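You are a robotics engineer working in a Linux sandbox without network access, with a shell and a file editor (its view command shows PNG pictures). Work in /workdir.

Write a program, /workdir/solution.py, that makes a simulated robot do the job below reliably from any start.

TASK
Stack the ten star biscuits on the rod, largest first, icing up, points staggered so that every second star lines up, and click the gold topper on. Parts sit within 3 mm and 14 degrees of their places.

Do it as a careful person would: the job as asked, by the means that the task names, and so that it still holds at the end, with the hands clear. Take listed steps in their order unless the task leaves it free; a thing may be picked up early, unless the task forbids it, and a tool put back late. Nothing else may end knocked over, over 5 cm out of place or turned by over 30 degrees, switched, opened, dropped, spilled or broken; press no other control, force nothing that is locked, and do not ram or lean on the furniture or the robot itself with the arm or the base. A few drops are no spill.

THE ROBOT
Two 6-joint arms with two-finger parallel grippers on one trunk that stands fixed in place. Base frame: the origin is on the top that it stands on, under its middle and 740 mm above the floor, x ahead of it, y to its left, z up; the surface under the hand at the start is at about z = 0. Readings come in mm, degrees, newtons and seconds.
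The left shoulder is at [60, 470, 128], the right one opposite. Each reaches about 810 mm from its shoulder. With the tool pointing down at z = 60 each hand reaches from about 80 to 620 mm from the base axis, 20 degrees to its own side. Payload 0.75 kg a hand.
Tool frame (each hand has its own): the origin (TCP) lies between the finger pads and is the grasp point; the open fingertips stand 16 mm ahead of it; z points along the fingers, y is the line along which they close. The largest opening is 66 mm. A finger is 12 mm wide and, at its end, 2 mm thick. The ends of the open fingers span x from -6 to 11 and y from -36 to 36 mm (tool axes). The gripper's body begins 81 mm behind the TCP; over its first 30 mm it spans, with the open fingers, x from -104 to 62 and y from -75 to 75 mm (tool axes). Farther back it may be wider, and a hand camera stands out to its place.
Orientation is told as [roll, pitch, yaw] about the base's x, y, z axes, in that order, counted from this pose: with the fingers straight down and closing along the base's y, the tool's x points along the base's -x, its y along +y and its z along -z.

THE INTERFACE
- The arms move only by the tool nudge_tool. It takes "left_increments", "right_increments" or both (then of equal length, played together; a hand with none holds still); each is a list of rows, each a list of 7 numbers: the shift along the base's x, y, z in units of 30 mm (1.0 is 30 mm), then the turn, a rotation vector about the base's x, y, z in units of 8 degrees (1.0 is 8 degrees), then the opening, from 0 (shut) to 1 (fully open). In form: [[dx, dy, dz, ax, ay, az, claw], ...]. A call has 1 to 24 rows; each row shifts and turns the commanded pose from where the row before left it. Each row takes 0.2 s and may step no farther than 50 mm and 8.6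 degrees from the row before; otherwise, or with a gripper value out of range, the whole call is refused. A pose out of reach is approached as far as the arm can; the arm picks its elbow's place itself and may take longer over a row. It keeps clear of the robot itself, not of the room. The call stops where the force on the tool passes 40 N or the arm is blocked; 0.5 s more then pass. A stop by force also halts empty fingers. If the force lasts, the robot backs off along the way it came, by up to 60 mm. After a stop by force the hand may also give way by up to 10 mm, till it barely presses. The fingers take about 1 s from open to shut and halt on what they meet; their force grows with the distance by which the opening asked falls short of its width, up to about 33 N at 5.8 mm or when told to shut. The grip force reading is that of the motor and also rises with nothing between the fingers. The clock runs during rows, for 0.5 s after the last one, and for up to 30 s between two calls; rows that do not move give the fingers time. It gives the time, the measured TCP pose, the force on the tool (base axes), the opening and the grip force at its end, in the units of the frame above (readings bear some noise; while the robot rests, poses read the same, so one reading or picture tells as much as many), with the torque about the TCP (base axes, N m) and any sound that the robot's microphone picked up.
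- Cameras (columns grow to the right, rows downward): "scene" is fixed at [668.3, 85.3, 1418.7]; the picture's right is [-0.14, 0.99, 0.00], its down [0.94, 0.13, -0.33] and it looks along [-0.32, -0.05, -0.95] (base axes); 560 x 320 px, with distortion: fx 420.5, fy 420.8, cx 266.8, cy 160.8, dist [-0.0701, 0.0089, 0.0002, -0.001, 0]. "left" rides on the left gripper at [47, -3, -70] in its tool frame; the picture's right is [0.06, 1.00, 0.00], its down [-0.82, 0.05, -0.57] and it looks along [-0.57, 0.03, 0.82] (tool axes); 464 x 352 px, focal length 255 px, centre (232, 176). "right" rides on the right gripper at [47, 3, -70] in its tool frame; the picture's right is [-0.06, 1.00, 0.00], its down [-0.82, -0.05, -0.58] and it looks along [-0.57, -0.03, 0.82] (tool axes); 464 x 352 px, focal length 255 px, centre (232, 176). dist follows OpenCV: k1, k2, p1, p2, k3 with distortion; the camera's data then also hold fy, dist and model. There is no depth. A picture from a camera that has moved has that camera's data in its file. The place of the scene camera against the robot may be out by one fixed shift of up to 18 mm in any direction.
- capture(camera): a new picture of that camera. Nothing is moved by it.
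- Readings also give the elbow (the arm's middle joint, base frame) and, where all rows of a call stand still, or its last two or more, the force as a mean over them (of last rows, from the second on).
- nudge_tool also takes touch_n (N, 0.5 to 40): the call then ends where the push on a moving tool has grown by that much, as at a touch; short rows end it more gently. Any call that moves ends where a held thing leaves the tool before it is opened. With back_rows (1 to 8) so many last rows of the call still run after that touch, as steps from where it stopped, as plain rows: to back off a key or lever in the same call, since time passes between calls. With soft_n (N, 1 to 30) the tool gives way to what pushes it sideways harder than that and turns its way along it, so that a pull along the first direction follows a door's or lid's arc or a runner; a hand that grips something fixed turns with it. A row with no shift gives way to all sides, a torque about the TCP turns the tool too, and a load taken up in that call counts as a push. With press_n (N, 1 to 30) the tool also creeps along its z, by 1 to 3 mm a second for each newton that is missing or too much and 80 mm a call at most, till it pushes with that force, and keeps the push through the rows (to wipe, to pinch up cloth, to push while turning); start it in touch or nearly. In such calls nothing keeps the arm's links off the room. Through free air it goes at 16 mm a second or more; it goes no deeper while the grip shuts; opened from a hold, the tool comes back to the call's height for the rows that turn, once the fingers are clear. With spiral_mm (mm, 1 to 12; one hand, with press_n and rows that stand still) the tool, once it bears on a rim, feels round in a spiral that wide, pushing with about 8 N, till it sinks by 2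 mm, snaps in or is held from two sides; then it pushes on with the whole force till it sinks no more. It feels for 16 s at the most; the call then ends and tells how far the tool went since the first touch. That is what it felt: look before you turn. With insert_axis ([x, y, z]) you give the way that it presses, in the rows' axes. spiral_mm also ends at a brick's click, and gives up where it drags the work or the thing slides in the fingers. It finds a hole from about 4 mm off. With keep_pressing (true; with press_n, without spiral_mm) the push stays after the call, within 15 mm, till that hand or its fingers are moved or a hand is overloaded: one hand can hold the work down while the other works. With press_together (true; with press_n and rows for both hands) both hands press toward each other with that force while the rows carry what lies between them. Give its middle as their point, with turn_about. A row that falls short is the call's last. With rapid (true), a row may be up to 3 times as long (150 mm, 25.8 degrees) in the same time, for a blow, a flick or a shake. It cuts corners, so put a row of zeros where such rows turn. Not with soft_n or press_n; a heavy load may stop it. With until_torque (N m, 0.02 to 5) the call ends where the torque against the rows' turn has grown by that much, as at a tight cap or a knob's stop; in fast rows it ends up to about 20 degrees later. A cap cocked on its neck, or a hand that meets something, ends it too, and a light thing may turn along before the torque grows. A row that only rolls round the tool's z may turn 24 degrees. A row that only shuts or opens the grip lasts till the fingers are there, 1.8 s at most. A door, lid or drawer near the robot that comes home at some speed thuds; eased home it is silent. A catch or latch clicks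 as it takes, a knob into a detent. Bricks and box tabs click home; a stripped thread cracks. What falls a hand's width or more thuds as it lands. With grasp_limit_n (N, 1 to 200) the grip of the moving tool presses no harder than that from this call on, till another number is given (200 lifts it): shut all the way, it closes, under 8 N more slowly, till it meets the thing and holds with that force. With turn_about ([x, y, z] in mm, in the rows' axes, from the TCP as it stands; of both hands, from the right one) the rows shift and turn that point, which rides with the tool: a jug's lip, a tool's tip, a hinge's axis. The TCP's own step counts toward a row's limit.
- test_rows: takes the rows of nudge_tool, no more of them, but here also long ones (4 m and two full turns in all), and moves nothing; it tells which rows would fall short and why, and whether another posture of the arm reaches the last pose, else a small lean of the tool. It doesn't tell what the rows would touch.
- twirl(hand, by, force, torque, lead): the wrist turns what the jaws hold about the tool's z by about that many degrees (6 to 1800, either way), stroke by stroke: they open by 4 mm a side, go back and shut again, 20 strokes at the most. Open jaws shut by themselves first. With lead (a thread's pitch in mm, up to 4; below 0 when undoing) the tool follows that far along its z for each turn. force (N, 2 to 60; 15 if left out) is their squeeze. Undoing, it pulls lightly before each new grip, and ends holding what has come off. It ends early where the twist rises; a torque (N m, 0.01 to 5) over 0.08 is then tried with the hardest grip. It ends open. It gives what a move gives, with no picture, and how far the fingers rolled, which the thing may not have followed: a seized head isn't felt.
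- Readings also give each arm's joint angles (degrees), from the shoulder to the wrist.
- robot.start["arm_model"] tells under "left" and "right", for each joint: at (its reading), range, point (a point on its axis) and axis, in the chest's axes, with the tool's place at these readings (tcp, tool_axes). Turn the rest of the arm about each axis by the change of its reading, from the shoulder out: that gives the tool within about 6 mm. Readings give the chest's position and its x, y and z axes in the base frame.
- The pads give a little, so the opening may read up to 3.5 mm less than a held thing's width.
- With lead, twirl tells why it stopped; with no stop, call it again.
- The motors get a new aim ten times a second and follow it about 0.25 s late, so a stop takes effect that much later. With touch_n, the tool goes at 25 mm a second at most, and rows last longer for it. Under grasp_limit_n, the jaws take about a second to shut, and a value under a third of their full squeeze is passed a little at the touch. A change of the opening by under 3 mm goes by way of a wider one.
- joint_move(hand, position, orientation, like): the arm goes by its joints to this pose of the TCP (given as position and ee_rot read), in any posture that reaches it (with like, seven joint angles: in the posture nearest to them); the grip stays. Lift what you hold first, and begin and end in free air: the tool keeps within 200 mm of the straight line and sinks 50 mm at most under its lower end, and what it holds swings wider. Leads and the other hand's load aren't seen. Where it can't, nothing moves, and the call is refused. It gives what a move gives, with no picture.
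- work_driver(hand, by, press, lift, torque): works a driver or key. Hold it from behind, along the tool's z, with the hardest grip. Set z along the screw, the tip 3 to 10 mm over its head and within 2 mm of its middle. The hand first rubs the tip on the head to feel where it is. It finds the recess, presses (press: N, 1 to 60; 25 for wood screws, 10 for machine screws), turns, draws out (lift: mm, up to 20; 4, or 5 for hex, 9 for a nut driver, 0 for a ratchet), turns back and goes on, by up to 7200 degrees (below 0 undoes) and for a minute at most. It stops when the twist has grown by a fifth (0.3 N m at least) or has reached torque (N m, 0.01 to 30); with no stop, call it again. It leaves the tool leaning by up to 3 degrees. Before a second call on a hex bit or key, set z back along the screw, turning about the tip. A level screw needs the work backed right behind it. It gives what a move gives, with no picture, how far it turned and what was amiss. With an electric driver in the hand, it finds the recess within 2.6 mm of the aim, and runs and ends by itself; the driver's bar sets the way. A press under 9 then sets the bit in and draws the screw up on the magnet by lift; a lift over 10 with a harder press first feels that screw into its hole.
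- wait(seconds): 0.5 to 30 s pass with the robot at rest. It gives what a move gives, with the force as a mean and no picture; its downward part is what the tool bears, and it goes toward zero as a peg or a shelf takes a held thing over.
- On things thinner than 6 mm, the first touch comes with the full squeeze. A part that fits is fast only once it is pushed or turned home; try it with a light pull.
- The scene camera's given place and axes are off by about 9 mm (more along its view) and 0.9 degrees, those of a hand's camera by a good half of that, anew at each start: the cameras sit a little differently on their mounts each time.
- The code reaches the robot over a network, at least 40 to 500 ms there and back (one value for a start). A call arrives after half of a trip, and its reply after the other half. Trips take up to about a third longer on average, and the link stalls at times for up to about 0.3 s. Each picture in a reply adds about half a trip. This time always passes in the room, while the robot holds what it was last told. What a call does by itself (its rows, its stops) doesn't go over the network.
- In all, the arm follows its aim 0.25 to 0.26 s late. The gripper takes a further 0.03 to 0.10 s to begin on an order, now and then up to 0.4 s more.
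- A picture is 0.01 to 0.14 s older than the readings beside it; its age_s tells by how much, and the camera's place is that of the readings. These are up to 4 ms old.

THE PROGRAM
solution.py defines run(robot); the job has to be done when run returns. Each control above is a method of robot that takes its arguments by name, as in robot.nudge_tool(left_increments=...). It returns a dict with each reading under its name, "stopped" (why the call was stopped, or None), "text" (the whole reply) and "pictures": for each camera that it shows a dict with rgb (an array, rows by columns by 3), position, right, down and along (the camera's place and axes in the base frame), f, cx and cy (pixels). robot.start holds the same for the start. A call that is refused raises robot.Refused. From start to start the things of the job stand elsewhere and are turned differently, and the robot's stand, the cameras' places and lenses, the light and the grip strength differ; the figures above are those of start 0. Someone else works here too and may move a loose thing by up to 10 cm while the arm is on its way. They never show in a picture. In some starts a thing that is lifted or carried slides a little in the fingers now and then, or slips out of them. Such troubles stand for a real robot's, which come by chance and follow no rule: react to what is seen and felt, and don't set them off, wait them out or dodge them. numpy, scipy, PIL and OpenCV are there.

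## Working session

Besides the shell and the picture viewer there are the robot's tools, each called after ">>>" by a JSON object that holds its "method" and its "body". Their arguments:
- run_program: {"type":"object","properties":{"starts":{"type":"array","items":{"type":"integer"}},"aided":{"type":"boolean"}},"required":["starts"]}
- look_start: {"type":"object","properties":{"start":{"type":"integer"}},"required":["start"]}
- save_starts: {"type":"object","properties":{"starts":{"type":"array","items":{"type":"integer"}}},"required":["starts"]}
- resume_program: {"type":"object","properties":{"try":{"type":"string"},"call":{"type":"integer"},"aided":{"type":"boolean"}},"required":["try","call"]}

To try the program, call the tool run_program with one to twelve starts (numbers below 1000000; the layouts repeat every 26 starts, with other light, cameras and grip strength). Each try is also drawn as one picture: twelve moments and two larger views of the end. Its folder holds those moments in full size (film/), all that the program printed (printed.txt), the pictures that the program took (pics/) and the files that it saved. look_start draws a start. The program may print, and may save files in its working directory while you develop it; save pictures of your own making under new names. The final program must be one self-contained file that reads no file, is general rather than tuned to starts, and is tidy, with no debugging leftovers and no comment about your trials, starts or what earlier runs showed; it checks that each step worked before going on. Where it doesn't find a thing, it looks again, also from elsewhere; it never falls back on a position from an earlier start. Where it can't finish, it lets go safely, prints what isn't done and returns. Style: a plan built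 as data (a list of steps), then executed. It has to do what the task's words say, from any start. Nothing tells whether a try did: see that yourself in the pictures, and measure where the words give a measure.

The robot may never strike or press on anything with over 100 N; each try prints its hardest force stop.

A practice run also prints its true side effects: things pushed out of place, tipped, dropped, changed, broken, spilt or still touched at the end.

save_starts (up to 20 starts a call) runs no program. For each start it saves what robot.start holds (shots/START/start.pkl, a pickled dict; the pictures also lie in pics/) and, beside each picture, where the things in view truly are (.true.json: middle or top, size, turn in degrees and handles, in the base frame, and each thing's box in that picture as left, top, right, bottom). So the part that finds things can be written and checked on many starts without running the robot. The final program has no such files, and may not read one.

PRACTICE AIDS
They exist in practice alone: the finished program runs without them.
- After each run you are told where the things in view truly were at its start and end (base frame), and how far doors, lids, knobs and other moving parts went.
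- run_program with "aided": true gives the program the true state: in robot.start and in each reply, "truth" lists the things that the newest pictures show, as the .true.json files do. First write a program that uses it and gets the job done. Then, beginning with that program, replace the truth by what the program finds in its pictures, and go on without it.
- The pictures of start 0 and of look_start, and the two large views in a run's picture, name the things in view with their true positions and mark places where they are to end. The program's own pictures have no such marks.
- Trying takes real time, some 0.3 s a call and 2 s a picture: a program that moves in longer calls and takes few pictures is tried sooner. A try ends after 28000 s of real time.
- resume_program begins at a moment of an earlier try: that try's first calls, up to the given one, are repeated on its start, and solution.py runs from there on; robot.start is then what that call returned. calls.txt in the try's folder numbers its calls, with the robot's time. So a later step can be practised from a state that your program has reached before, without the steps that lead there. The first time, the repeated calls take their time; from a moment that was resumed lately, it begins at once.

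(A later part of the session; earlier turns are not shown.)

```bash
cd /workdir && cat src/a_geometry.py src/b_arm.py
```

```text
"""Stack ten star biscuits on a rod, largest first and staggered, and click the topper on.

Lengths are in mm, angles in degrees and poses are 4x4 matrices in the base frame.
"""
from collections import Counter
from dataclasses import dataclass
from itertools import product

import cv2
import numpy as np
from scipy import ndimage
from scipy.cluster.hierarchy import fcluster, linkage
from scipy.spatial import ConvexHull, cKDTree
from scipy.spatial.transform import Rotation

# The parts.  A star's frame sits under its hole, with x toward one of its points.
STARS = 10
THICK = 12.0
TIP_RADIUS = 61.0 - 4.4 * np.arange(STARS)
NOTCH_RADIUS = 31.8 - 2.31 * np.arange(STARS)
ICING_NOTCH = 30.14 - 2.342 * np.arange(STARS)
DISTANT_NOTCH = 30.14 - 2.31 * np.arange(STARS)    # as it looks from afar, where blur fills it in
ICING_HOLE, ICING_THICK = 5.55, 0.35
FLANK = np.radians(24.5)
BASE_RADIUS, BASE_TOP = 70.0, 22.0
ROD_RADIUS, ROD_TOP = 4.0, 153.0
SOCKET = 9.2    # how far the topper goes down on the rod

# The hand, in its tool frame.
OPENING = 66.0
HAND_DOWN = np.diag([-1.0, 1.0, -1.0])
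TIP_FRONT = np.array([-1.3, 0.0, 17.2])    # the corners of a fingertip
TIP_BACK = np.array([8.7, 0.0, 17.2])
PINCH = np.array([3.7, 0.0, 14.0])         # a held part turns round this point
JOINTS = [0, 1, 3, 4, 5, 6]


# ---------------------------------------------------------------- geometry

def spin(vector):
    """Rotation matrices for rotation vectors given in degrees."""
    return Rotation.from_rotvec(vector, degrees=True).as_matrix()


def spin_of(matrix):
    return Rotation.from_matrix(matrix).as_rotvec(degrees=True)


def pose(position=(0, 0, 0), turn=None):
    result = np.eye(4)
    result[:3, 3] = position
    if turn is not None:
        result[:3, :3] = turn
    return result


def flat_pose(x, y, z, yaw):
    return pose((x, y, z), spin([0, 0, yaw]))


def shifted(frame, shift):
    return pose(shift) @ frame


def nudged(frame, change):
    """The frame shifted by change[:3] and turned about its origin by change[3:]."""
    return pose(frame[:3, 3] + change[:3], spin(change[3:]) @ frame[:3, :3])


def about(point, turn, shift=0):
    """A turn round a point, followed by a shift."""
    return pose(np.add(point, shift), spin(turn)) @ pose(np.negative(point))


def difference(goal, frame):
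    return np.r_[goal[:3, 3] - frame[:3, 3], spin_of(goal[:3, :3] @ frame[:3, :3].T)]


def carry(frame, points):
    return np.asarray(points) @ frame[:3, :3].T + frame[:3, 3]


def hand_turn(heading, lean):
    """Fingers down, then leant toward the heading, which is also the way the camera looks."""
    return spin([0, 0, heading]) @ spin([0, -lean, 0]) @ HAND_DOWN


def direction(angle):
    return np.array([np.cos(np.radians(angle)), np.sin(np.radians(angle)), 0.0])


def bearing(vector):
    return np.degrees(np.arctan2(vector[1], vector[0]))


def wrap(angle, period=360.0):
    return (angle + period / 2) % period - period / 2


def tilt_of(frame):
    return np.degrees(np.arccos(np.clip(frame[2, 2], -1, 1)))


def lean_of(held):
    """How far the hand leans against a part that it holds."""
    return np.degrees(np.arctan2(held[2, 0], -held[2, 2]))


def grid(reaches, step):
    """Points round the origin, as far out as `reaches` along each axis."""
    return np.array(list(product(*(np.arange(-(reach // step), reach // step + 1) * step for reach in reaches))), float)


def solve(residuals, start, scales=(3.0, 1.0), rounds=5):
    """Gauss-Newton fit.  `residuals` gives (data, priors); outliers in the data count less."""
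    x = np.array(start, float)
    for scale in scales:
        for _ in range(rounds):
            data, priors = residuals(x)
            values = np.r_[data, priors]
            slopes = np.array([np.concatenate(residuals(x + step)) - values
                               for step in np.eye(len(x)) * 1e-4]).T / 1e-4
            weights = np.r_[1 / (1 + (data / scale) ** 2), np.ones(len(priors))]
            normal = slopes.T @ (slopes * weights[:, None]) + 1e-6 * np.eye(len(x))
            change = np.linalg.solve(normal, slopes.T @ (weights * values))
            x -= change
            if np.abs(change).max() < 3e-3:
                break
    return x


class Chain:
    """One arm's six joints as the motors see them."""

    def __init__(self, model, chest):
        self.zero = np.array(model["at"])[JOINTS]
        self.limits = np.array(model["range"])[JOINTS]
        self.points = np.array(model["point"])[JOINTS] + chest
        axes = np.array(model["axis"])[JOINTS]
        self.axes = axes / np.linalg.norm(axes, axis=1)[:, None]
        self.cross = np.array([np.cross(np.eye(3), axis) for axis in self.axes])
        self.tool = pose(np.array(model["tcp"]) + chest,
                         Rotation.from_matrix(np.array(model["tool_axes"]).T).as_matrix())
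        self.shoulder = self.points[1]
        self.upper = np.linalg.norm(self.points[2] - self.points[1])
        self.fore = np.linalg.norm(self.points[4] - self.points[2])
        self.wrist = carry(np.linalg.inv(self.tool), self.points[4])
        self.sense = np.sign(self.axes[0, 2])

    def links(self, angles):
        """How each link has moved from the model's posture; angles may be a stack of postures."""
        change = np.radians(np.asarray(angles) - self.zero)[..., None, None]
        turns = np.eye(3) + np.sin(change) * self.cross + (1 - np.cos(change)) * (self.cross @ self.cross)
        moves = np.zeros(turns.shape[:-2] + (4, 4))
        moves[..., :3, :3] = turns
        moves[..., :3, 3] = self.points - (turns @ self.points[..., None])[..., 0]
        moves[..., 3, 3] = 1
        for joint in range(1, 6):
            moves[..., joint, :, :] = moves[..., joint - 1, :, :] @ moves[..., joint, :, :]
        return moves

    def forward(self, angles):
        return self.links(angles)[..., 5, :, :] @ self.tool

    def pivots(self, angles):
        """Each joint's axis and a point on it, and the tool's pose."""
        moves = self.links(angles)
        axes = (moves[..., :3, :3] @ self.axes[..., None])[..., 0]
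        points = (moves[..., :3, :3] @ self.points[..., None])[..., 0] + moves[..., :3, 3]
        return axes, points, moves[..., 5, :, :] @ self.tool

    def jacobian(self, angles):
        axes, points, tool = self.pivots(angles)
        return np.vstack([np.radians(np.cross(axes, tool[:3, 3] - points)).T, axes.T])

    def load(self, angles):
        """The horizontal levers, in metres, by which the hand's weight bends each joint."""
        axes, points, tool = self.pivots(angles)
        middle = (tool @ np.array([-15.0, 0.0, -100.0, 1.0]))[..., None, :3]
        return (np.cross(middle - points, [0, 0, -1e-3]) * axes).sum(-1)

    def refine(self, goal, angles):
        for _ in range(8):
            change = np.linalg.lstsq(self.jacobian(angles), difference(goal, self.forward(angles)), rcond=1e-4)[0]
            angles = angles + change * min(1.0, 15 / (np.abs(change).max() + 1e-9))
            if np.abs(change).max() < 1e-3:
                break
        return angles

    def bends(self, wrist):
        """Azimuth, the upper arm's elevation and the elbow's bend that put the wrist there."""
        reach = wrist - self.shoulder
        span = np.linalg.norm(reach)
        elbow = np.arccos((span ** 2 - self.upper ** 2 - self.fore ** 2) / (2 * self.upper * self.fore))
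        rise = np.arcsin(reach[2] / span) + np.arcsin(self.fore * np.sin(elbow) / span)
        return np.array([self.sense * bearing(reach), -np.degrees(rise), np.degrees(elbow)])

    def inverse(self, goal):
        """The elbow-up posture for a tool pose, or None where there is none with room to spare."""
        wrist = carry(goal, self.wrist)
        span = np.linalg.norm(wrist - self.shoulder)
        if not 130 < span < self.upper + self.fore - 8:
            return None
        angles = np.r_[self.zero[:3] + wrap(self.bends(wrist) - self.bends(self.points[4])), 0, 0, 0]
        axes, _, tool = self.pivots(angles)
        basis = np.array([axes[3], axes[4], np.cross(axes[3], axes[4])])
        rest = Rotation.from_matrix(basis @ goal[:3, :3] @ tool[:3, :3].T @ basis.T)
        angles[3:] = rest.as_euler("XYX", degrees=True) * [1, 1, np.sign(axes[5] @ axes[3])]
        angles = self.refine(goal, angles)
        inside = (angles > self.limits[:, 0] + 6) & (angles < self.limits[:, 1] - 6)
        return angles if inside.all() and angles[4] > 10 and abs(angles[3]) < 100 else None


# ---------------------------------------------------------------- the arms

class Trouble(Exception):
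    """A step did not go as planned and has to be tried anew."""


class Arm:
    """Moves one arm in true coordinates, allowing for its joints' offsets and friction."""

    SLACK = np.array([0.13, 0.6, 0.4, 0.1, 0.2, 0.17])    # half of each unloaded joint's dead band
    SPREAD = np.repeat([0.6, 3.0, 1.0, 5.0, 7.0, 0.35], 3)    # of the calibration's values

    def __init__(self, robot, side):
        self.robot, self.side = robot, side
        start = robot.start
        self.chain = Chain(start["arm_model"][side], np.array(start["chest position"]))
        self.lens = camera_pose(start["pictures"][side])
        self.lens = np.linalg.inv(self.chain.tool) @ self.lens
        self.calibration = np.zeros(18)    # joint offsets and flex, the arm's shift, the camera's shift and turn
        self.lag = np.zeros(6)             # where the command lies in each joint's dead band
        self.claw = 1.0
        self.part = self.held = None       # what the hand holds, and its pose in the tool's frame
        self.sounds = ""
        self.mate = None                   # the other arm
        self.read(start)

    def read(self, reply):
        """Takes the joint angles from a reply, sharpened by its finer tool position."""
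        side = self.side
        angles = np.array(reply[side + "_joint angles"])[JOINTS]
        turn = Rotation.from_euler("xyz", reply[side + "_ee_rot"], degrees=True).as_matrix() @ HAND_DOWN
        error = difference(pose(reply[side + "_position"], turn), self.chain.forward(angles))
        weights = np.r_[[8.0] * 3, [20.0] * 3]
        slopes = np.vstack([self.chain.jacobian(angles) * weights[:, None], 20 * np.eye(6)])
        self.angles = angles + np.linalg.lstsq(slopes, np.r_[error * weights, np.zeros(6)], rcond=None)[0]
        self.width = reply[side + "_gripper_width"]
        self.force = np.array(reply[side + "_wrist_force"])
        self.sounds += reply.get("heard", "")
        self.reply = reply

    def creep(self, reply):
        """Notes how far the arm has crept toward its command while at rest."""
        command = self.angles + self.lag
        self.read(reply)
        self.lag = command - self.angles

    def bend(self, angles, calibration=None):
        """How far the joints truly are from their readings."""
        values = self.calibration if calibration is None else calibration
        return values[:6] + self.chain.load(angles) * [0, values[6], values[7], values[8], values[8], 0]

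    def tool(self, angles=None, calibration=None):
        angles = self.angles if angles is None else angles
        values = self.calibration if calibration is None else calibration
        return shifted(self.chain.forward(angles + self.bend(angles, values)), values[9:12])

    def mount(self, calibration=None):
        return nudged(self.lens, (self.calibration if calibration is None else calibration)[12:])

    def posture(self, goal):
        """The readings at which the tool truly has this pose, or None."""
        angles = self.chain.inverse(shifted(goal, -self.calibration[9:12]))
        return None if angles is None else angles - self.bend(angles - self.bend(angles))

    def near_posture(self, goal):
        angles = self.chain.refine(shifted(goal, -self.calibration[9:12]), self.angles + self.bend(self.angles))
        return angles - self.bend(angles - self.bend(angles))

    def look(self):
        return View(self, self.robot.capture(camera=self.side)["pictures"][self.side], self.angles)

    def send(self, rows, **options):
        """Plays rows and returns why they were stopped, or None."""
        for first in range(0, len(rows), 24):
            self.read(self.robot.nudge_tool(**{self.side + "_increments": rows[first:first + 24]}, **options))
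            self.mate.creep(self.reply)
            if self.reply["stopped"]:
                return self.reply["stopped"]
        return None

    def follow(self, postures, **options):
        """Runs through joint postures, one a row, leading each joint by its dead band."""
        before, lag = self.angles, self.lag
        aims = [before + lag]
        slack = self.SLACK + [0, 1.4, 0, 0, 0, 0] * np.abs(self.chain.load(postures[-1]))
        for earlier, angles in zip([before] + postures[:-1], postures):
            step = angles - earlier
            lead = np.sign(step) * np.clip(np.sign(step) * lag, slack, slack + 0.45)
            share = np.minimum(1, np.abs(step) / 0.02)
            lag = share * lead + (1 - share) * 0.7 * lag
            aims.append(angles + lag)
        frames = self.chain.forward(np.array(aims))
        rows = []
        for earlier, frame in zip(frames, frames[1:]):
            step = difference(frame, earlier)
            parts = int(max(np.linalg.norm(step[:3]) / 48, np.linalg.norm(step[3:]) / 8.4)) + 1
            rows += [[*(step[:3] / 30 / parts), *(step[3:] / 8 / parts), self.claw]] * parts
        stopped = self.send(rows, **options)
        if stopped:
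            self.lag = np.zeros(6)
            raise Trouble(f"the {self.side} arm was stopped: {stopped}")
        left = aims[-1] - self.angles
        edge = np.clip(left, -slack, slack)
        moved = np.abs(self.angles - before)
        self.lag = np.where(moved > 0.1, left - np.clip(left - edge, -0.3, 0.3), left)
        self.lag = np.where(moved > 3, np.clip(lag, -slack, slack), self.lag)

    def travel(self, *postures):
        """Goes through postures along straight lines in joint space, easing in and out."""
        corners = np.array([self.angles, *postures])
        lengths = []
        for earlier, later in zip(corners, corners[1:]):
            frames = self.chain.forward(np.linspace(earlier, later, 6))
            steps = np.array([difference(b, a) for a, b in zip(frames, frames[1:])])
            lengths.append(max(np.linalg.norm(steps[:, :3], axis=1).sum() / 36,
                               np.linalg.norm(steps[:, 3:], axis=1).sum() / 7.5, 1e-3))
        path = []
        for earlier, later, length in zip(corners, corners[1:], lengths):
            count = int(length) + 3
            pace = np.minimum(1, np.minimum(np.arange(count) + 1, count - np.arange(count)) / 2.5)
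            path += [earlier + (later - earlier) * share for share in np.cumsum(pace) / pace.sum()]
        self.follow(path)

    def glide(self, goal, pace=8.0, **options):
        """Moves the tool along a straight line, `pace` mm a row."""
        start = self.tool()
        step = difference(goal, start)
        count = int(max(np.linalg.norm(step[:3]) / pace, np.linalg.norm(step[3:]) / 4)) + 2
        self.follow([self.near_posture(nudged(start, step * share))
                     for share in np.arange(1, count + 1) / count], **options)

    def miss(self, goal, point):
        """The shift and turn that would bring a point of the tool to where the goal puts it."""
        tool = self.tool()
        return np.r_[carry(goal, point) - carry(tool, point), difference(goal, tool)[3:]]

    def slopes(self, point):
        """How a point of the tool shifts and turns for each degree of each joint."""
        slopes = self.chain.jacobian(self.angles)
        slopes[:3] += np.radians(np.cross(slopes[3:].T, self.tool()[:3, :3] @ point)).T
        return slopes

    def fall(self, point):
        """How a point of the tool shifts and turns for each mm that the shoulder alone lowers it."""
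        way = self.slopes(point)[:, 1]
        return way / -way[2]

    def give(self):
        """By how many mm the shoulder yields for each newton that pushes the tool up."""
        return np.linalg.norm(self.tool()[:2, 3] - self.chain.shoulder[:2]) ** 2 / 4.5e5

    def plunge(self, goal, point, depth):
        """Lowers a point by the shoulder alone, the steadiest move; returns how far below its goal it gets."""
        drop = depth - self.miss(goal, point)[2]
        if drop > 0.3:
            change = np.array([0, drop / -self.slopes(point)[2, 1], 0, 0, 0, 0])
            self.follow([self.angles + change * share for share in np.linspace(0, 1, 3 + int(drop / 2))[1:]])
        return self.miss(goal, point)[2]

    def centre(self, goal, point, within, tries=12):
        """Corrects with the waist and wrist until a plunge would take a point through its goal."""
        for attempt in range(tries):
            error = self.miss(goal, point)
            error += self.fall(point) * error[2]
            if np.hypot(*error[:2]) < within * (1 + attempt / tries):
                return
            slopes = self.slopes(point)
            slopes += np.outer(self.fall(point), slopes[2])
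            weights = np.array([3, 3, 0, 0.5, 0.5, 0.5])
            effort = np.diag([2.0, 1e3, 1e3, 1.0, 1.0, 1.5])
            change = np.linalg.lstsq(np.vstack([slopes * weights[:, None], effort]),
                                     np.r_[error * weights, np.zeros(6)], rcond=None)[0]
            change[np.abs(change) < 0.035] = 0
            self.follow([self.angles + change * share for share in (0.5, 1.0, 1.0)])

    def poise(self, goal, point, gap):
        """Glides to where a plunge of `gap` would bring a point of the tool to its goal."""
        self.glide(self.tool(self.near_posture(goal) + [0, gap / self.slopes(point)[2, 1], 0, 0, 0, 0]))

    def grip(self, width, **options):
        """Sets the fingers' opening; 0 squeezes."""
        self.claw = float(np.clip(width / OPENING, 0, 1))
        self.send([[0, 0, 0, 0, 0, 0, self.claw]] * 2, **options)
```

```bash
cd /workdir && cat src/e_parts.py src/f_room.py
```

```text
# ---------------------------------------------------------------- finding the parts

BLUR = 0.1    # pixels by which an outline is found too far in


def ring(radius, height, count=16):
    angles = np.arange(count) * 2 * np.pi / count
    return np.c_[radius * np.cos(angles), radius * np.sin(angles), np.full(count, float(height))]


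def topper_pieces(tip=18.3, notch=9.6, middle=27.5, thick=9.8, radius=9.0):
    """The topper as convex pieces; its frame sits under the socket, with x along the plate."""
    pieces = [np.vstack([ring(radius, 0), ring(radius, 12), ring(thick / 2, 16)])]
    for angle in range(90, 450, 72):
        kite = [(0, 0), (notch, angle - 36), (tip, angle), (notch, angle + 36)]
        pieces.append(np.array([[reach * direction(turn)[0], side, middle + reach * direction(turn)[1]]
                                for reach, turn in kite for side in (-thick / 2, thick / 2)]))
    return pieces


class Solid:
    """A part made of convex pieces and known by its silhouette."""

    pieces = ()
    upturned = False

    def errors(self, view, pixels, frame):
        """Pixel distances from the outline, with the part at a frame relative to the camera, and which of them to trust."""
        distances = [outside(pixels, view.project(carry(frame, piece), np.eye(4))) for piece in self.pieces]
        return np.min(distances, 0) + BLUR, np.ones(len(pixels), bool)

    def expected(self, view, frame):
        """Pixels at which the outline should show."""
        hulls = [hull_of(view.project(carry(frame, piece), np.eye(4))) for piece in self.pieces]
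        pixels = np.vstack([hull + (np.roll(hull, -1, 0) - hull) * share for hull in hulls for share in (0.2, 0.5, 0.8)])
        return pixels[self.errors(view, pixels, frame)[0] > BLUR - 0.01]


class Star(Solid):
    """Biscuit number k, counted from the largest: its shape, its grasp and its looks.

    It is known by its icing, unless it lies upturned; its frame is then under the icing.
    """

    period = 72              # its symmetry
    pivot = (0, 0, THICK)    # the point round which a fit turns it
    play = 2.5               # how far it may seem to turn in the fingers without having met anything

    def __init__(self, k):
        self.k, self.name, self.notch = k, f"star {k + 1}", ICING_NOTCH[k]
        self.seat = BASE_TOP + THICK * k
        self.span = 2 * NOTCH_RADIUS[k] * np.sin(0.4 * np.pi) + 5.3    # between the two notches that are gripped
        self.tight = self.span > OPENING - 3    # the fingers go in with their corners first and wedge
        self.lean = 27 if self.tight else 30 if k < 5 else 20    # of the hand that holds it best
        self.leans = (self.lean,) if self.tight else (-12, 0, 12, 18, 24, 30, 36, 42)
        self.opening = min(OPENING, self.span + 13)
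        kite = [(NOTCH_RADIUS[k], 180), (NOTCH_RADIUS[k], -36), (TIP_RADIUS[k], -2), (TIP_RADIUS[k], 2),
                (NOTCH_RADIUS[k], 36)]
        self.pieces = [np.array([reach * direction(angle + turn) + [0, 0, height]
                                 for reach, turn in kite for height in (0, THICK)]) for angle in range(0, 360, 72)]
        self.corners = np.vstack(self.pieces)
        self.balls = np.c_[np.vstack([ring(radius, THICK / 2, 5) for radius in np.arange(TIP_RADIUS[k] - 5, 0, -9)]),
                           np.full(5 * len(np.arange(TIP_RADIUS[k] - 5, 0, -9)), 7.0)]

    def fingers_at(self, behind, height, lean):
        """The tool's pose in the star's frame, by where the fingertips' back corners lie to two notches."""
        turn = hand_turn(0, lean)
        return pose([-NOTCH_RADIUS[self.k] * np.cos(0.4 * np.pi) - behind, 0, height] - turn @ TIP_BACK, turn)

    def grasp(self, lean, height=1.8):
        if self.tight:
            return self.fingers_at(8.3, 5.0, lean)
        length, _, rise = hand_turn(0, lean) @ (TIP_FRONT - TIP_BACK)
        return self.fingers_at(length - min(2.4, (self.opening - self.span) / 3), height - min(0, rise), lean)

    def gate(self, lean):
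        """The pose at which the fingertips just enter the notches."""
        return self.fingers_at(2.8, THICK - 1, 38) if self.tight else self.grasp(lean, THICK - 1)

    def exits(self):
        """Further poses that letting go needs."""
        return [self.fingers_at(6.0, 6.5, 48)] if self.tight else []

    def slips(self, held, _):
        """Where to seek the star in the hand: guesses, their spread, how many to try and the share that will do."""
        yield [held @ pose(shift) for shift in grid((3, 0, 3), 1.5)], [3, 1.5, 3, 2, 6, 2], 1, 0.8
        yield [held @ about(self.pivot, [0, pitch, 0], shift + [0, 0, 4]) for pitch in range(-30, 31, 6)
               for shift in grid((8, 0, 14), 2)], [4, 2, 4, 4, 9, 3], 4, 0.7

    def outlines(self, view):
        return view.dough() if self.upturned else view.icing()

    def errors(self, view, pixels, frame):
        if self.upturned:
            return super().errors(view, pixels, frame)
        camera = np.linalg.inv(frame)
        probes = np.vstack([pixels, pixels + [0.02, 0], pixels + [0, 0.02]])
        top, foot = (view.cast(probes, height, camera)[0] for height in (THICK, THICK - ICING_THICK))
        error, across, down = np.minimum(icing_error(top, self.notch), icing_error(foot, self.notch)).reshape(3, -1)
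        errors = 0.02 * error / (np.hypot(across - error, down - error) + 1e-9)
        return errors + BLUR, on_straight_edges(top[:len(pixels)], self.notch)

    def expected(self, view, frame):
        if self.upturned:
            return super().expected(view, frame)
        root = self.notch * direction(36)
        flank = root + np.outer(np.linspace(0.1, 1.0, 6) * self.notch, direction(-np.degrees(FLANK)))
        points = np.vstack([flank * [1, side, 0] @ spin([0, 0, turn]).T + [0, 0, THICK]
                            for side in (-1, 1) for turn in range(0, 360, 72)])
        return view.project(carry(frame, points), np.eye(4))


class Topper(Solid):
    """The gold topper: its shape, its grasp and its looks."""

    name, period, play = "the topper", 180, 6.0
    seat, pivot = BASE_TOP + THICK * STARS, (0, 0, 23)
    span, opening, tight = 9.8, 40.0, False
    lean, leans = 8, (-12, 0, 8, 16, 24, 36)
    pieces = topper_pieces()
    corners = np.vstack(pieces)
    balls = np.array([[0, 0, 8, 11], [0, 0, 28, 19]])

    @staticmethod
    def grasp(lean):
        """The tool's pose in the topper's frame: the fingertips on the plate's faces, over the socket."""
        turn = hand_turn(0, lean)
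        return pose([0, 0, 23] - turn @ (TIP_FRONT + TIP_BACK) / 2, turn)

    def gate(self, lean):
        return shifted(self.grasp(lean), [0, 0, 20])

    @staticmethod
    def exits():
        return []

    def slips(self, held, from_aside):
        """As for a star.  How the topper has swung in the fingers only shows from aside."""
        guesses = [held @ about(self.pivot, [0, pitch, 0], shift) for shift in grid((4.5, 0, 9), 1.5)
                   for pitch in (range(-18, 19, 6) if from_aside else [0])]
        yield guesses, [3, 0.1, 3, 0.2, 8, 0.2] if from_aside else [3, 3, 3, 0.3, 0.3, 0.3], 2, 0.5

    @staticmethod
    def outlines(view):
        return view.gold()


def locate(shape, views, guesses, spread, tries=1):
    """Fits a part's pose to pictures, from the best guesses; `spread` tells how far it may differ, in its own axes.

    Returns the pose and the share of the outline in sight that bears it out.
    """
    inverses = [np.linalg.inv(view.camera) for view in views]
    outlines = [np.vstack([[-999, -999]] + [outline for outline, _ in shape.outlines(view)]) for view in views]
    trees = [cKDTree(outline) for outline in outlines]

    def misses(frame):
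        gaps = [np.zeros(0)]
        for view, inverse, tree in zip(views, inverses, trees):
            pixels = shape.expected(view, inverse @ frame)
            gaps.append(tree.query(pixels[view.shows(pixels)])[0])
        gaps = np.concatenate(gaps)
        return np.r_[gaps, np.full(max(0, 18 - len(gaps)), 99)]

    def refine(guess):
        def placed(values):
            return guess @ about(shape.pivot, values[3:], values[:3])

        def errors(values, chosen):
            frame = placed(values)
            return [shape.errors(view, pixels, inverse @ frame) for view, inverse, pixels in zip(views, inverses, chosen)]

        near = [outline[outside(outline, view.project(carry(guess, shape.corners))) < 10]
                for view, outline in zip(views, outlines)]
        values = np.zeros(6)
        for reach in (12, 5, 2, 1):
            chosen = [outline[(np.abs(error) < reach) & (sure | (reach > 2))]
                      for outline, (error, sure) in zip(near, errors(values, near))]
            chosen = [pixels[::1 + len(pixels) // 300] for pixels in chosen]
            values = solve(lambda v: (np.concatenate([error for error, _ in errors(v, chosen)]) / (0.4 * reach), v / spread),
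                           values, (1.0,), 4)
        return placed(values), (misses(placed(values)) < 1.2).mean()

    best = sorted(guesses, key=lambda frame: np.minimum(misses(frame), 10).mean())[:tries]
    return max(map(refine, best), key=lambda fit: fit[1])


def find_topper(views):
    """The pose of the upright topper, or None."""
    spots = [view.cast(area.mean(0)[None], 24.0)[0][0] for view in views for _, area in view.gold()]
    spots = np.array([spot for spot in spots if in_reach(spot)]).reshape(-1, 3)
    near = np.linalg.norm(spots[:, None] - spots, axis=2) < 20
    for index in np.argsort(-near.sum(1))[:4]:
        x, y, _ = np.median(spots[near[index]], axis=0)
        seeing = [view for view in views if view.shows(view.project([[x, y, 0], [x, y, 46]])).all()]
        seeing = sorted(seeing, key=lambda view: np.linalg.norm(view.camera[:3, 3] - [x, y, 0]))[:3]
        guesses = [flat_pose(x + dx, y + dy, 0, yaw) for yaw in range(0, 180, 15)
                   for dx in (-3, 0, 3) for dy in (-3, 0, 3)]
        frame, share = locate(Topper(), seeing, guesses, [5, 5, 1, 0.3, 0.3, 20])
        if share > 0.6:
            return frame
    return None


def find_level(star, view, height):
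    """The pose of a star that lies level at some height, or None."""
    spots = [view.cast(area, height + THICK)[0].mean(0) for _, area in view.icing()]
    guesses = [flat_pose(*(spot[:2] + shift), height, yaw) for spot in spots if in_reach(spot)
               for shift in grid((8, 8), 4) for yaw in range(0, 72, 8)]
    frame, share = locate(star, [view], guesses, [5, 5, 2, 0.3, 0.3, 8], 3) if guesses else (None, 0)
    return frame if share > 0.65 else None


def find_stray(star, views):
    """The pose of a star that may lie anyhow, from pictures in which all known things are hidden, or None.

    Random poses near unexplained patches of biscuit are bred until one fits all pictures.
    """
    cameras, random = [view.camera for view in views], np.random.default_rng(len(views))
    kinds = [np.pad(np.select([view.hidden, view.iced, view.baked], [0, 3, 2], 1), 1) for view in views]
    worth = np.array([[0, -1, 1, -0.5], [0, -1, -0.5, 1], [0, -1, 1, 1]])    # of each kind for dough, icing or either
    notch = NOTCH_RADIUS[star.k]
    inner = 0.9 * ICING_NOTCH[star.k] * np.array([direction(36), 1.35 * direction(17), 1.35 * direction(-17), [2, 0, 0]])
    outer = (1.1 * notch + 2) * np.array([direction(36), 1.35 * direction(17), 1.35 * direction(-17), [1.85, 0, 0]])
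    points = np.array([[np.vstack(spots @ spin([[0, 0, turn] for turn in range(0, 360, 72)])) + [0, 0, side * THICK / 2]
                        for side in (-1, 1)] for spots in (inner, outer)])

    def look_up(places):
        for view, camera, kind in zip(views, cameras, kinds):
            pixels = np.clip(view.project(places, camera) + 1, 0, np.subtract(kind.shape[::-1], 1)).astype(int)
            yield camera, kind[pixels[..., 1], pixels[..., 0]]

    def judge(middles, turns):
        """How well poses fit, and how many pictures' worth of each is in sight."""
        places = np.einsum("nij,abpj->nabpi", turns, points) + middles[:, None, None, None]
        score, seen = 0.15 * np.minimum(0, places[:, 0, ..., 2].min((1, 2))), 0
        for camera, kind in look_up(places):
            facing = ((camera[:3, 3] - middles) * turns[..., 2]).sum(1) > 0
            inside = worth[np.where(facing[:, None], [2, 1], [0, 2])[..., None], kind[:, 0]]
            score = score + inside.mean((1, 2)) - (kind[:, 1] > 1).all(1).mean(1)
            seen = seen + (kind[:, 0] > 0).mean((1, 2))
        return score, seen

    spots = grid((430, 620, 24), 8) + [300, 0, 30]
    votes = sum(worth[2, kind] for _, kind in look_up(spots))
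    for _ in range(6):
        if votes.max() < 2:
            break
        near = np.linalg.norm(spots - spots[random.choice(np.flatnonzero(votes == votes.max()))], axis=1) < 3 * notch
        middles = spots[random.choice(np.flatnonzero(near & (votes >= votes.max() - 1)), 6000)]
        turns, votes[near] = Rotation.random(6000, random).as_matrix(), 0
        for step in np.geomspace(14, 0.7, 12):
            fittest = np.argsort(-judge(middles, turns)[0])[np.arange(1000) % 40]
            noise = random.normal(size=(2, 1000, 3)) * step * (np.arange(1000) >= 40)[:, None]
            middles, turns = middles[fittest] + noise[0] * notch / 60, spin(noise[1]) @ turns[fittest]
        score, seen = judge(middles[:1], turns[:1])
        if score[0] > 0.62 * max(seen[0], 2.5):
            return pose(middles[0], turns[0]) @ pose([0, 0, -THICK / 2])
    return None


def in_reach(point):
    return -130 < point[0] < 740 and abs(point[1]) < 620


def find_rod(views):
    """The tip of the rod, where pictures show a thin, upright strip of wood over the bare stand, or None."""
    spots = grid((270, 330, 0), 3) + [290, 0, 0]
    votes = np.zeros(len(spots))
    for view in views:
        camera = view.camera
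        warmth = np.where(view.hidden, np.nan, view.warmth)
        aside = np.cross(spots - camera[:3, 3], [0, 0, 1])
        aside *= 10 / np.linalg.norm(aside, axis=1)[:, None]
        for height in np.linspace(BASE_TOP + 10, ROD_TOP - 10, 6):
            left, middle, right = (sample(warmth, view.project(spots + side * aside + [0, 0, height], camera))
                                   for side in (-1, 0, 1))
            votes += np.nan_to_num(np.clip(middle - np.maximum(left, right), -0.05, 0.12) * (middle > 0.12))
    tip = spots[votes.argmax()] + [0, 0, ROD_TOP]
    seeing = [view for view in views if view.shows(view.project([tip, tip - [0, 0, 60]])).all()]
    if len(seeing) < 2:
        return None
    tip, shares = fit_rod(seeing, tip, 90)
    return tip if (shares > 0.6).sum() >= 2 else None


def fit_rod(views, near, length):
    """Fits the rod's tip to the outline of its upper length; returns it and each picture's share that bears it out."""
    cameras = [view.camera for view in views]
    arc = np.radians(np.linspace(-50, 50, 9))[:, None]
    depths = np.outer(np.geomspace(2.5, length, 14), [0, 0, 1])

    def outline(tip, camera):
        away = direction(bearing(tip - camera[:3, 3]))
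        aside = np.cross([0, 0, 1], away)
        rim = np.cos(arc) * away + np.sin(arc) * aside
        points = np.vstack([ROD_RADIUS * aside - depths, -ROD_RADIUS * aside - depths, 3.6 * rim - [0, 0, 0.7]])
        upward = np.tile([0, 0, 1], (len(depths), 1))
        return tip + points, np.vstack([-upward, upward, np.cross([0, 0, 1], rim)])

    def outlines(values):
        """The values are x, y, the blur's shift of the edges and the tip's height as each picture has it."""
        return [outline(np.r_[values[:2], height], camera) for height, camera in zip(values[3:], cameras)]

    def errors(values):
        return np.array([edges.errors(points, camera)
                         for edges, (points, _), camera in zip(found, outlines(values), cameras)]) - values[2]

    prior, spread = np.r_[near[:2], 0, [ROD_TOP] * len(views)], np.r_[8, 8, 0.3, [1.5] * len(views)]
    shifts = grid((12, 12, 3), 1)
    rises = np.hstack([view.contrast(np.where(view.hidden, np.nan, -view.warmth), *model, shifts, 2, camera)
                       for view, model, camera in zip(views, outlines(prior), cameras)])
    x, y, z = shifts[(np.clip(rises / 0.06, -0.3, 1).mean(1) - 0.0007 * (shifts ** 2).sum(1)).argmax()]
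    values = prior + np.r_[x, y, 0, [z] * len(views)]
    for reach in (4, 2):
        found = [view.edges(-view.warmth, *model, reach, camera)
                 for view, model, camera in zip(views, outlines(values), cameras)]
        shown = np.array([view.shows(edges.pixels) for view, edges in zip(views, found)])
        used = shown & (np.array([edges.strength for edges in found]) > 0.015)
        values = solve(lambda v: (errors(v)[used] / 0.4, (v - prior) / spread), values, (reach, 1.5))
    good = used & (np.abs(errors(values)) < 1.3)
    return np.r_[values[:2], values[3:].mean()], good.sum(1) / np.maximum(shown.sum(1), 15)


def fit_stub(views, star):
    """Fits the rod's tip, where it sticks out of the last star, to its rim against the icing."""
    near, arc = star[:3, 3] + [0, 0, ROD_TOP - BASE_TOP - THICK * (STARS - 1)], np.linspace(-80, 80, 17)
    rims = [np.array([direction(bearing(near - view.camera[:3, 3]) + turn) for turn in arc]) for view in views]
    shift = np.zeros(3)
    for reach in (3, 1.5):
        found = []
        for view, rim in zip(views, rims):
            points = near + 3.6 * rim - [0, 0, 0.7]
            edges = view.edges(view.vivid, points + shift, np.cross([0, 0, 1], rim), reach, view.camera)
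            behind = carry(np.linalg.inv(star), view.cast(edges.pixels, star[2, 3] + THICK)[0])
            found.append((edges, points, (edges.strength > 5) & (np.hypot(*behind.T[:2]) > ICING_HOLE + 0.8)))
        shift[:2] = solve(lambda v: (np.concatenate([edges.errors(points + [*v, 0])[used] / 0.4
                                                     for edges, points, used in found]), v / 0.7), shift[:2], (reach, 1.5))
    return near + shift


# ---------------------------------------------------------------- keeping clear

def slab(outline, half_width):
    return np.array([[x, side * half_width, z] for x, z in outline for side in (-1, 1)], float)


def hand_pieces(width):
    """The hand as convex pieces in the tool's frame, the fingers first."""
    finger = np.array([[x, width / 2 + y, z] for xs, ys, z in (
        ((-1.3, 8.7), (0, 1.5), 17.2), ((-18, 19), (4, 23), -30), ((-36, 31), (4, 28), -82)) for x in xs for y in ys])
    return [finger, finger * [1, -1, 1],
            slab([(-40, -82), (31, -82), (-40, -114), (31, -114)], 75),
            slab([(30, -90), (50, -68), (63, -78), (55, -96), (30, -112)], 14),
            slab([(-98, -88), (-61, -105), (-122, -135), (-85, -153), (-30, -125), (-30, -150)], 33),
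            slab([(-34, -112), (34, -112), (-34, -228), (34, -228)], 34)]


def column(x, y, heights, radius):
    return np.array([[x, y, height, radius] for height in heights], float)


def arm_balls(arm, angles):
    """An arm and its hand, in some posture, as balls."""
    hand = np.array([(0, side * (arm.width / 2 + 10), z, 22) for side in (-1, 1) for z in (0, -30, -60)]
                    + [(-5, y, -98, 42) for y in (-50, 0, 50)] + [(-92, 0, -120, 48), (48, 0, -88, 28), (0, 0, -150, 48)])
    joints = arm.chain.pivots(angles)[1]
    links = np.vstack([np.linspace(joints[4], joints[2], 8), np.linspace(joints[2], joints[1], 8)])
    return np.r_[np.c_[carry(arm.tool(angles), hand[:, :3]), hand[:, 3]], np.c_[links, np.full(len(links), 45.0)]]


class Room:
    """Knows where things are, and moves the arms round them."""

    def __init__(self, arms):
        self.arms = arms
        self.loose = {}     # the pose of each part on the table
        self.stack = {}     # the pose of each part on the rod
        self.tip = None     # of the rod

    def obstacles(self, but=()):
        """Everything as balls (x, y, z, radius)."""
        balls = [column(0, 0, range(110, 600, 15), 20), column(0, 0, (5, 25), 52), column(0, 0, (55, 80), 38)]
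        balls += [column(*arm.chain.shoulder[:2], (0,), 108) for arm in self.arms]
        if self.tip is not None:
            rim = ring(BASE_RADIUS - 11, 10, 40) + self.tip * [1, 1, 0]
            balls += [np.c_[rim, np.full(len(rim), 12.0)],
                      column(*self.tip[:2], np.arange(ROD_TOP - 3, 15, -6), ROD_RADIUS + 0.5)]
        balls += [np.c_[carry(frame, part.balls[:, :3]), part.balls[:, 3]]
                  for part, frame in [*self.loose.items(), *self.stack.items()] if part not in but]
        return np.vstack(balls)

    def space(self, spots, but=()):
        """How far spots on the table lie from the nearest thing."""
        balls = self.obstacles(but)
        return (np.linalg.norm(spots[..., None, :2] - balls[:, :2], axis=-1) - balls[:, 3]).min(-1)

    def hide(self, view):
        """Marks the rod and all parts whose place is known as hidden in a picture."""
        view.hide([np.vstack([ring(ROD_RADIUS, 0), ring(ROD_RADIUS, BASE_TOP - ROD_TOP)])], pose(self.tip), 2)
        for part, frame in [*self.loose.items(), *self.stack.items()]:
            view.hide(part.pieces, frame, 2)

    def clearance(self, arm, postures, pieces, but=(), mate=None):
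        """The least gap, at each posture, from a hand's pieces or its forearm to things, and to its mate in a posture."""
        postures = np.array(postures)
        balls = np.vstack([self.obstacles(but)] + ([] if mate is None else [arm_balls(arm.mate, mate)]))
        tools = arm.tool(postures)
        local = np.linalg.inv(tools) @ np.c_[balls[:, :3], np.ones(len(balls))].T
        gaps = []
        for corners in pieces:
            planes = np.unique(ConvexHull(corners).equations.round(6), axis=0)
            gaps.append(((planes @ local).max(1) - balls[:, 3]).min(-1))
        joints = arm.chain.pivots(postures)[1]
        for share in np.linspace(0, 0.8, 9):
            spots = joints[:, 4] + share * (joints[:, 2] - joints[:, 4])
            gaps.append((np.linalg.norm(spots[:, None] - balls[:, :3], axis=2) - balls[:, 3]).min(-1) - 36)
        return np.min(gaps, axis=0)

    def go(self, arm, posture):
        """Takes an arm to a posture, straight if that is clear and else over the top."""
        pieces = hand_pieces(max(arm.width, arm.claw * OPENING))
        if arm.part:
            pieces.append(carry(arm.held, arm.part.corners))

        def gaps(postures):
            tools = arm.tool(np.array(postures))
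            lowest = (np.vstack(pieces) @ tools[:, 2, :3].T).min(0) + tools[:, 2, 3]
            return np.minimum(self.clearance(arm, postures, pieces, mate=arm.mate.angles), lowest)

        def above(angles, height, back=0, aside=0):
            frame = arm.tool(angles)
            inward = -direction(bearing(frame[:3, 3] - arm.chain.shoulder))
            lift = np.cross(inward, [0, 0, aside]) + [0, 0, max(0, height - frame[2, 3])]
            options = (arm.posture(shifted(frame, lift + way * inward)) for way in range(back, back + 200, 25))
            return next((option for option in options if option is not None), angles)

        ends = gaps([arm.angles, posture])
        best = (-np.inf, None)
        for aside, back, height in product((0, 60, -60), (0, 70, 140), (0, 100, 160, 215, 250, 290)):
            corners = [arm.angles, above(arm.angles, min(height, 100) if aside else height),
                       above(arm.angles, height, back, aside), above(posture, height, back, aside),
                       above(posture, height), posture]
            path = np.vstack([np.linspace(a, b, 2 + int(np.abs(b - a).max() / 1.5)) for a, b in zip(corners, corners[1:])])
            tools = arm.tool(path)[:, :3, 3]
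            wanted = np.minimum.reduce([np.full(len(path), 30.0)] + [
                gap - 1 + 0.15 * np.linalg.norm(tools - end, axis=1) for gap, end in zip(ends, tools[[0, -1]])])
            spare = gaps(path)
            if (spare - wanted).min() > best[0]:
                best = ((spare - wanted).min(), corners, spare.min())
            if best[0] > 0:
                break
        if best[0] < 0 and best[2] < min(3, *ends):
            raise Trouble(f"the {arm.side} arm has no clear way")
        corners = best[1]
        arm.travel(*[later for earlier, later in zip(corners, corners[1:]) if np.abs(later - earlier).max() > 0.3]
                   or [posture])
```

>>> {"method": "run_program", "body": {"starts": [0,1,5], "aided": true}}

```text
start 0: the program ran to its end; ended at 954 s after 474 calls; force stops 0; side effects: none; picture: runs/051_start0/film.png
truly, at the start (base frame, mm): biscuit tree stand middle [200.0, -87.0, 77.0], turned -86.0 degrees; iced star biscuit middle [484.0, -401.0, 6.0], turned 91.0 degrees; iced star biscuit middle [317.0, 77.0, 6.0], turned 42.0 degrees; iced star biscuit middle [341.0, 425.0, 6.0], turned -68.0 degrees; iced star biscuit middle [461.0, -251.0, 6.0], turned 82.0 degrees; iced star biscuit middle [315.0, 236.0, 6.0], turned -167.0 degrees; iced star biscuit middle [342.0, -280.0, 6.0], turned 93.0 degrees; iced star biscuit middle [522.0, -59.0, 6.0], turned 62.0 degrees; iced star biscuit middle [344.0, -176.0, 6.0], turned 177.0 degrees; iced star biscuit middle [419.0, -45.0, 6.0], turned -62.0 degrees; iced star biscuit middle [458.0, -142.0, 6.0], turned 166.0 degrees; star topper middle [305.0, -42.0, 23.0], turned 88.0 degrees
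truly, at the end (base frame, mm): biscuit tree stand middle [200.0, -87.0, 77.0], turned -86.0 degrees; iced star biscuit middle [197.0, -252.0, 6.0], turned -106.0 degrees; iced star biscuit middle [317.0, 77.0, 6.0], turned 42.0 degrees; iced star biscuit middle [155.0, 374.0, 47.0], turned 8.0 degrees; iced star biscuit middle [461.0, -251.0, 6.0], turned 82.0 degrees; iced star biscuit middle [315.0, 236.0, 6.0], turned -167.0 degrees; iced star biscuit middle [342.0, -280.0, 6.0], turned 93.0 degrees; iced star biscuit middle [522.0, -59.0, 6.0], turned 62.0 degrees; iced star biscuit middle [344.0, -176.0, 6.0], turned 177.0 degrees; iced star biscuit middle [419.0, -45.0, 6.0], turned -62.0 degrees; iced star biscuit middle [458.0, -142.0, 6.0], turned 166.0 degrees; star topper middle [305.0, -42.0, 23.0], turned 88.0 degrees
75 the right arm was stopped: stopped in row 8 (right hand): the held thing left the tool; the commanded pose is now the measured one
336 the right arm was stopped: stopped in row 11 (right hand): the held thing left the tool; the commanded pose is now the measured one
346 star 3 is not where it was
384 star 3 did not lie flat and free
447 star 3 did not lie flat and free

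start 1: the program ran to its end; ended at 1088 s after 475 calls; force stops 0; side effects: none; picture: runs/051_start1/film.png
truly, at the start (base frame, mm): biscuit tree stand middle [263.0, 5.0, 77.0], turned 15.0 degrees; iced star biscuit middle [304.0, -345.0, 6.0], turned 157.0 degrees; iced star biscuit middle [212.0, 190.0, 6.0], turned -32.0 degrees; iced star biscuit middle [488.0, 380.0, 6.0], turned 16.0 degrees; iced star biscuit middle [490.0, -117.0, 6.0], turned 128.0 degrees; iced star biscuit middle [289.0, 383.0, 6.0], turned -109.0 degrees; iced star biscuit middle [101.0, -31.0, 6.0], turned 10.0 degrees; iced star biscuit middle [447.0, 87.0, 6.0], turned 127.0 degrees; iced star biscuit middle [170.0, -178.0, 6.0], turned 68.0 degrees; iced star biscuit middle [430.0, 272.0, 6.0], turned -100.0 degrees; iced star biscuit middle [344.0, 244.0, 6.0], turned 4.0 degrees; star topper middle [-30.0, 93.0, 23.0], turned -89.0 degrees
truly, at the end (base frame, mm): biscuit tree stand middle [263.0, 5.0, 77.0], turned 15.0 degrees; iced star biscuit middle [378.0, -307.0, 6.0], turned -15.0 degrees; iced star biscuit middle [212.0, 190.0, 6.0], turned -32.0 degrees; iced star biscuit middle [437.0, 331.0, 39.0], turned -29.0 degrees; iced star biscuit middle [490.0, -117.0, 6.0], turned 128.0 degrees; iced star biscuit middle [289.0, 383.0, 6.0], turned -109.0 degrees; iced star biscuit middle [101.0, -31.0, 6.0], turned 10.0 degrees; iced star biscuit middle [447.0, 87.0, 6.0], turned 127.0 degrees; iced star biscuit middle [170.0, -178.0, 6.0], turned 68.0 degrees; iced star biscuit middle [430.0, 272.0, 6.0], turned -100.0 degrees; iced star biscuit middle [344.0, 244.0, 6.0], turned 4.0 degrees; star topper middle [-30.0, 93.0,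 23.0], turned -89.0 degrees
104 star 1 did not lie flat and free
136 the right arm was stopped: stopped in row 11 (right hand): the held thing left the tool; the commanded pose is now the measured one
154 star 1 did not lie flat and free
250 the right arm was stopped: stopped in row 11 (right hand): the held thing left the tool; the commanded pose is now the measured one
334 star 3 did not lie flat and free
382 star 3 did not lie flat and free
398 star 3 did not lie flat and free
447 star 3 did not lie flat and free

start 5: the program ran to its end; ended at 1265 s after 487 calls; force stops 0; side effects: st star2 is still touched; picture: runs/051_start5/film.png
truly, at the start (base frame, mm): biscuit tree stand middle [198.0, -62.0, 77.0], turned -96.0 degrees; iced star biscuit middle [238.0, -452.0, 6.0], turned -41.0 degrees; iced star biscuit middle [180.0, 109.0, 6.0], turned 123.0 degrees; iced star biscuit middle [250.0, 403.0, 6.0], turned 71.0 degrees; iced star biscuit middle [510.0, -118.0, 6.0], turned 151.0 degrees; iced star biscuit middle [55.0, 270.0, 6.0], turned 42.0 degrees; iced star biscuit middle [370.0, -141.0, 6.0], turned 149.0 degrees; iced star biscuit middle [451.0, 68.0, 6.0], turned 48.0 degrees; iced star biscuit middle [438.0, -290.0, 6.0], turned -116.0 degrees; iced star biscuit middle [326.0, 232.0, 6.0], turned 26.0 degrees; iced star biscuit middle [319.0, 66.0, 6.0], turned -96.0 degrees; star topper middle [194.0, -271.0, 23.0], turned 97.0 degrees
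truly, at the end (base frame, mm): biscuit tree stand middle [198.0, -62.0, 77.0], turned -96.0 degrees; iced star biscuit middle [285.0, -312.0, 6.0], turned 6.0 degrees; iced star biscuit middle [180.0, 109.0, 6.0], turned 123.0 degrees; iced star biscuit middle [128.0, 211.0, 60.0], turned 16.0 degrees; iced star biscuit middle [510.0, -118.0, 6.0], turned 151.0 degrees; iced star biscuit middle [55.0, 270.0, 6.0], turned 42.0 degrees; iced star biscuit middle [370.0, -141.0, 6.0], turned 149.0 degrees; iced star biscuit middle [451.0, 68.0, 6.0], turned 48.0 degrees; iced star biscuit middle [438.0, -290.0, 6.0], turned -116.0 degrees; iced star biscuit middle [326.0, 232.0, 6.0], turned 26.0 degrees; iced star biscuit middle [319.0, 66.0, 6.0], turned -96.0 degrees; star topper middle [194.0, -271.0, 23.0], turned 97.0 degrees
164 the right arm was stopped: stopped in row 11 (right hand): the held thing left the tool; the commanded pose is now the measured one
186 star 1 did not lie flat and free
319 the right arm was stopped: stopped in row 11 (right hand): the held thing left the tool; the commanded pose is now the measured one
435 star 3 did not lie flat and free
451 star 3 did not lie flat and free
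467 star 3 did not lie flat and free
483 the right arm has no clear way
485 the right arm has no clear way
487 the right arm has no clear way
gave up at turn [2, 'N'] Trouble('the right arm has no clear way')
```

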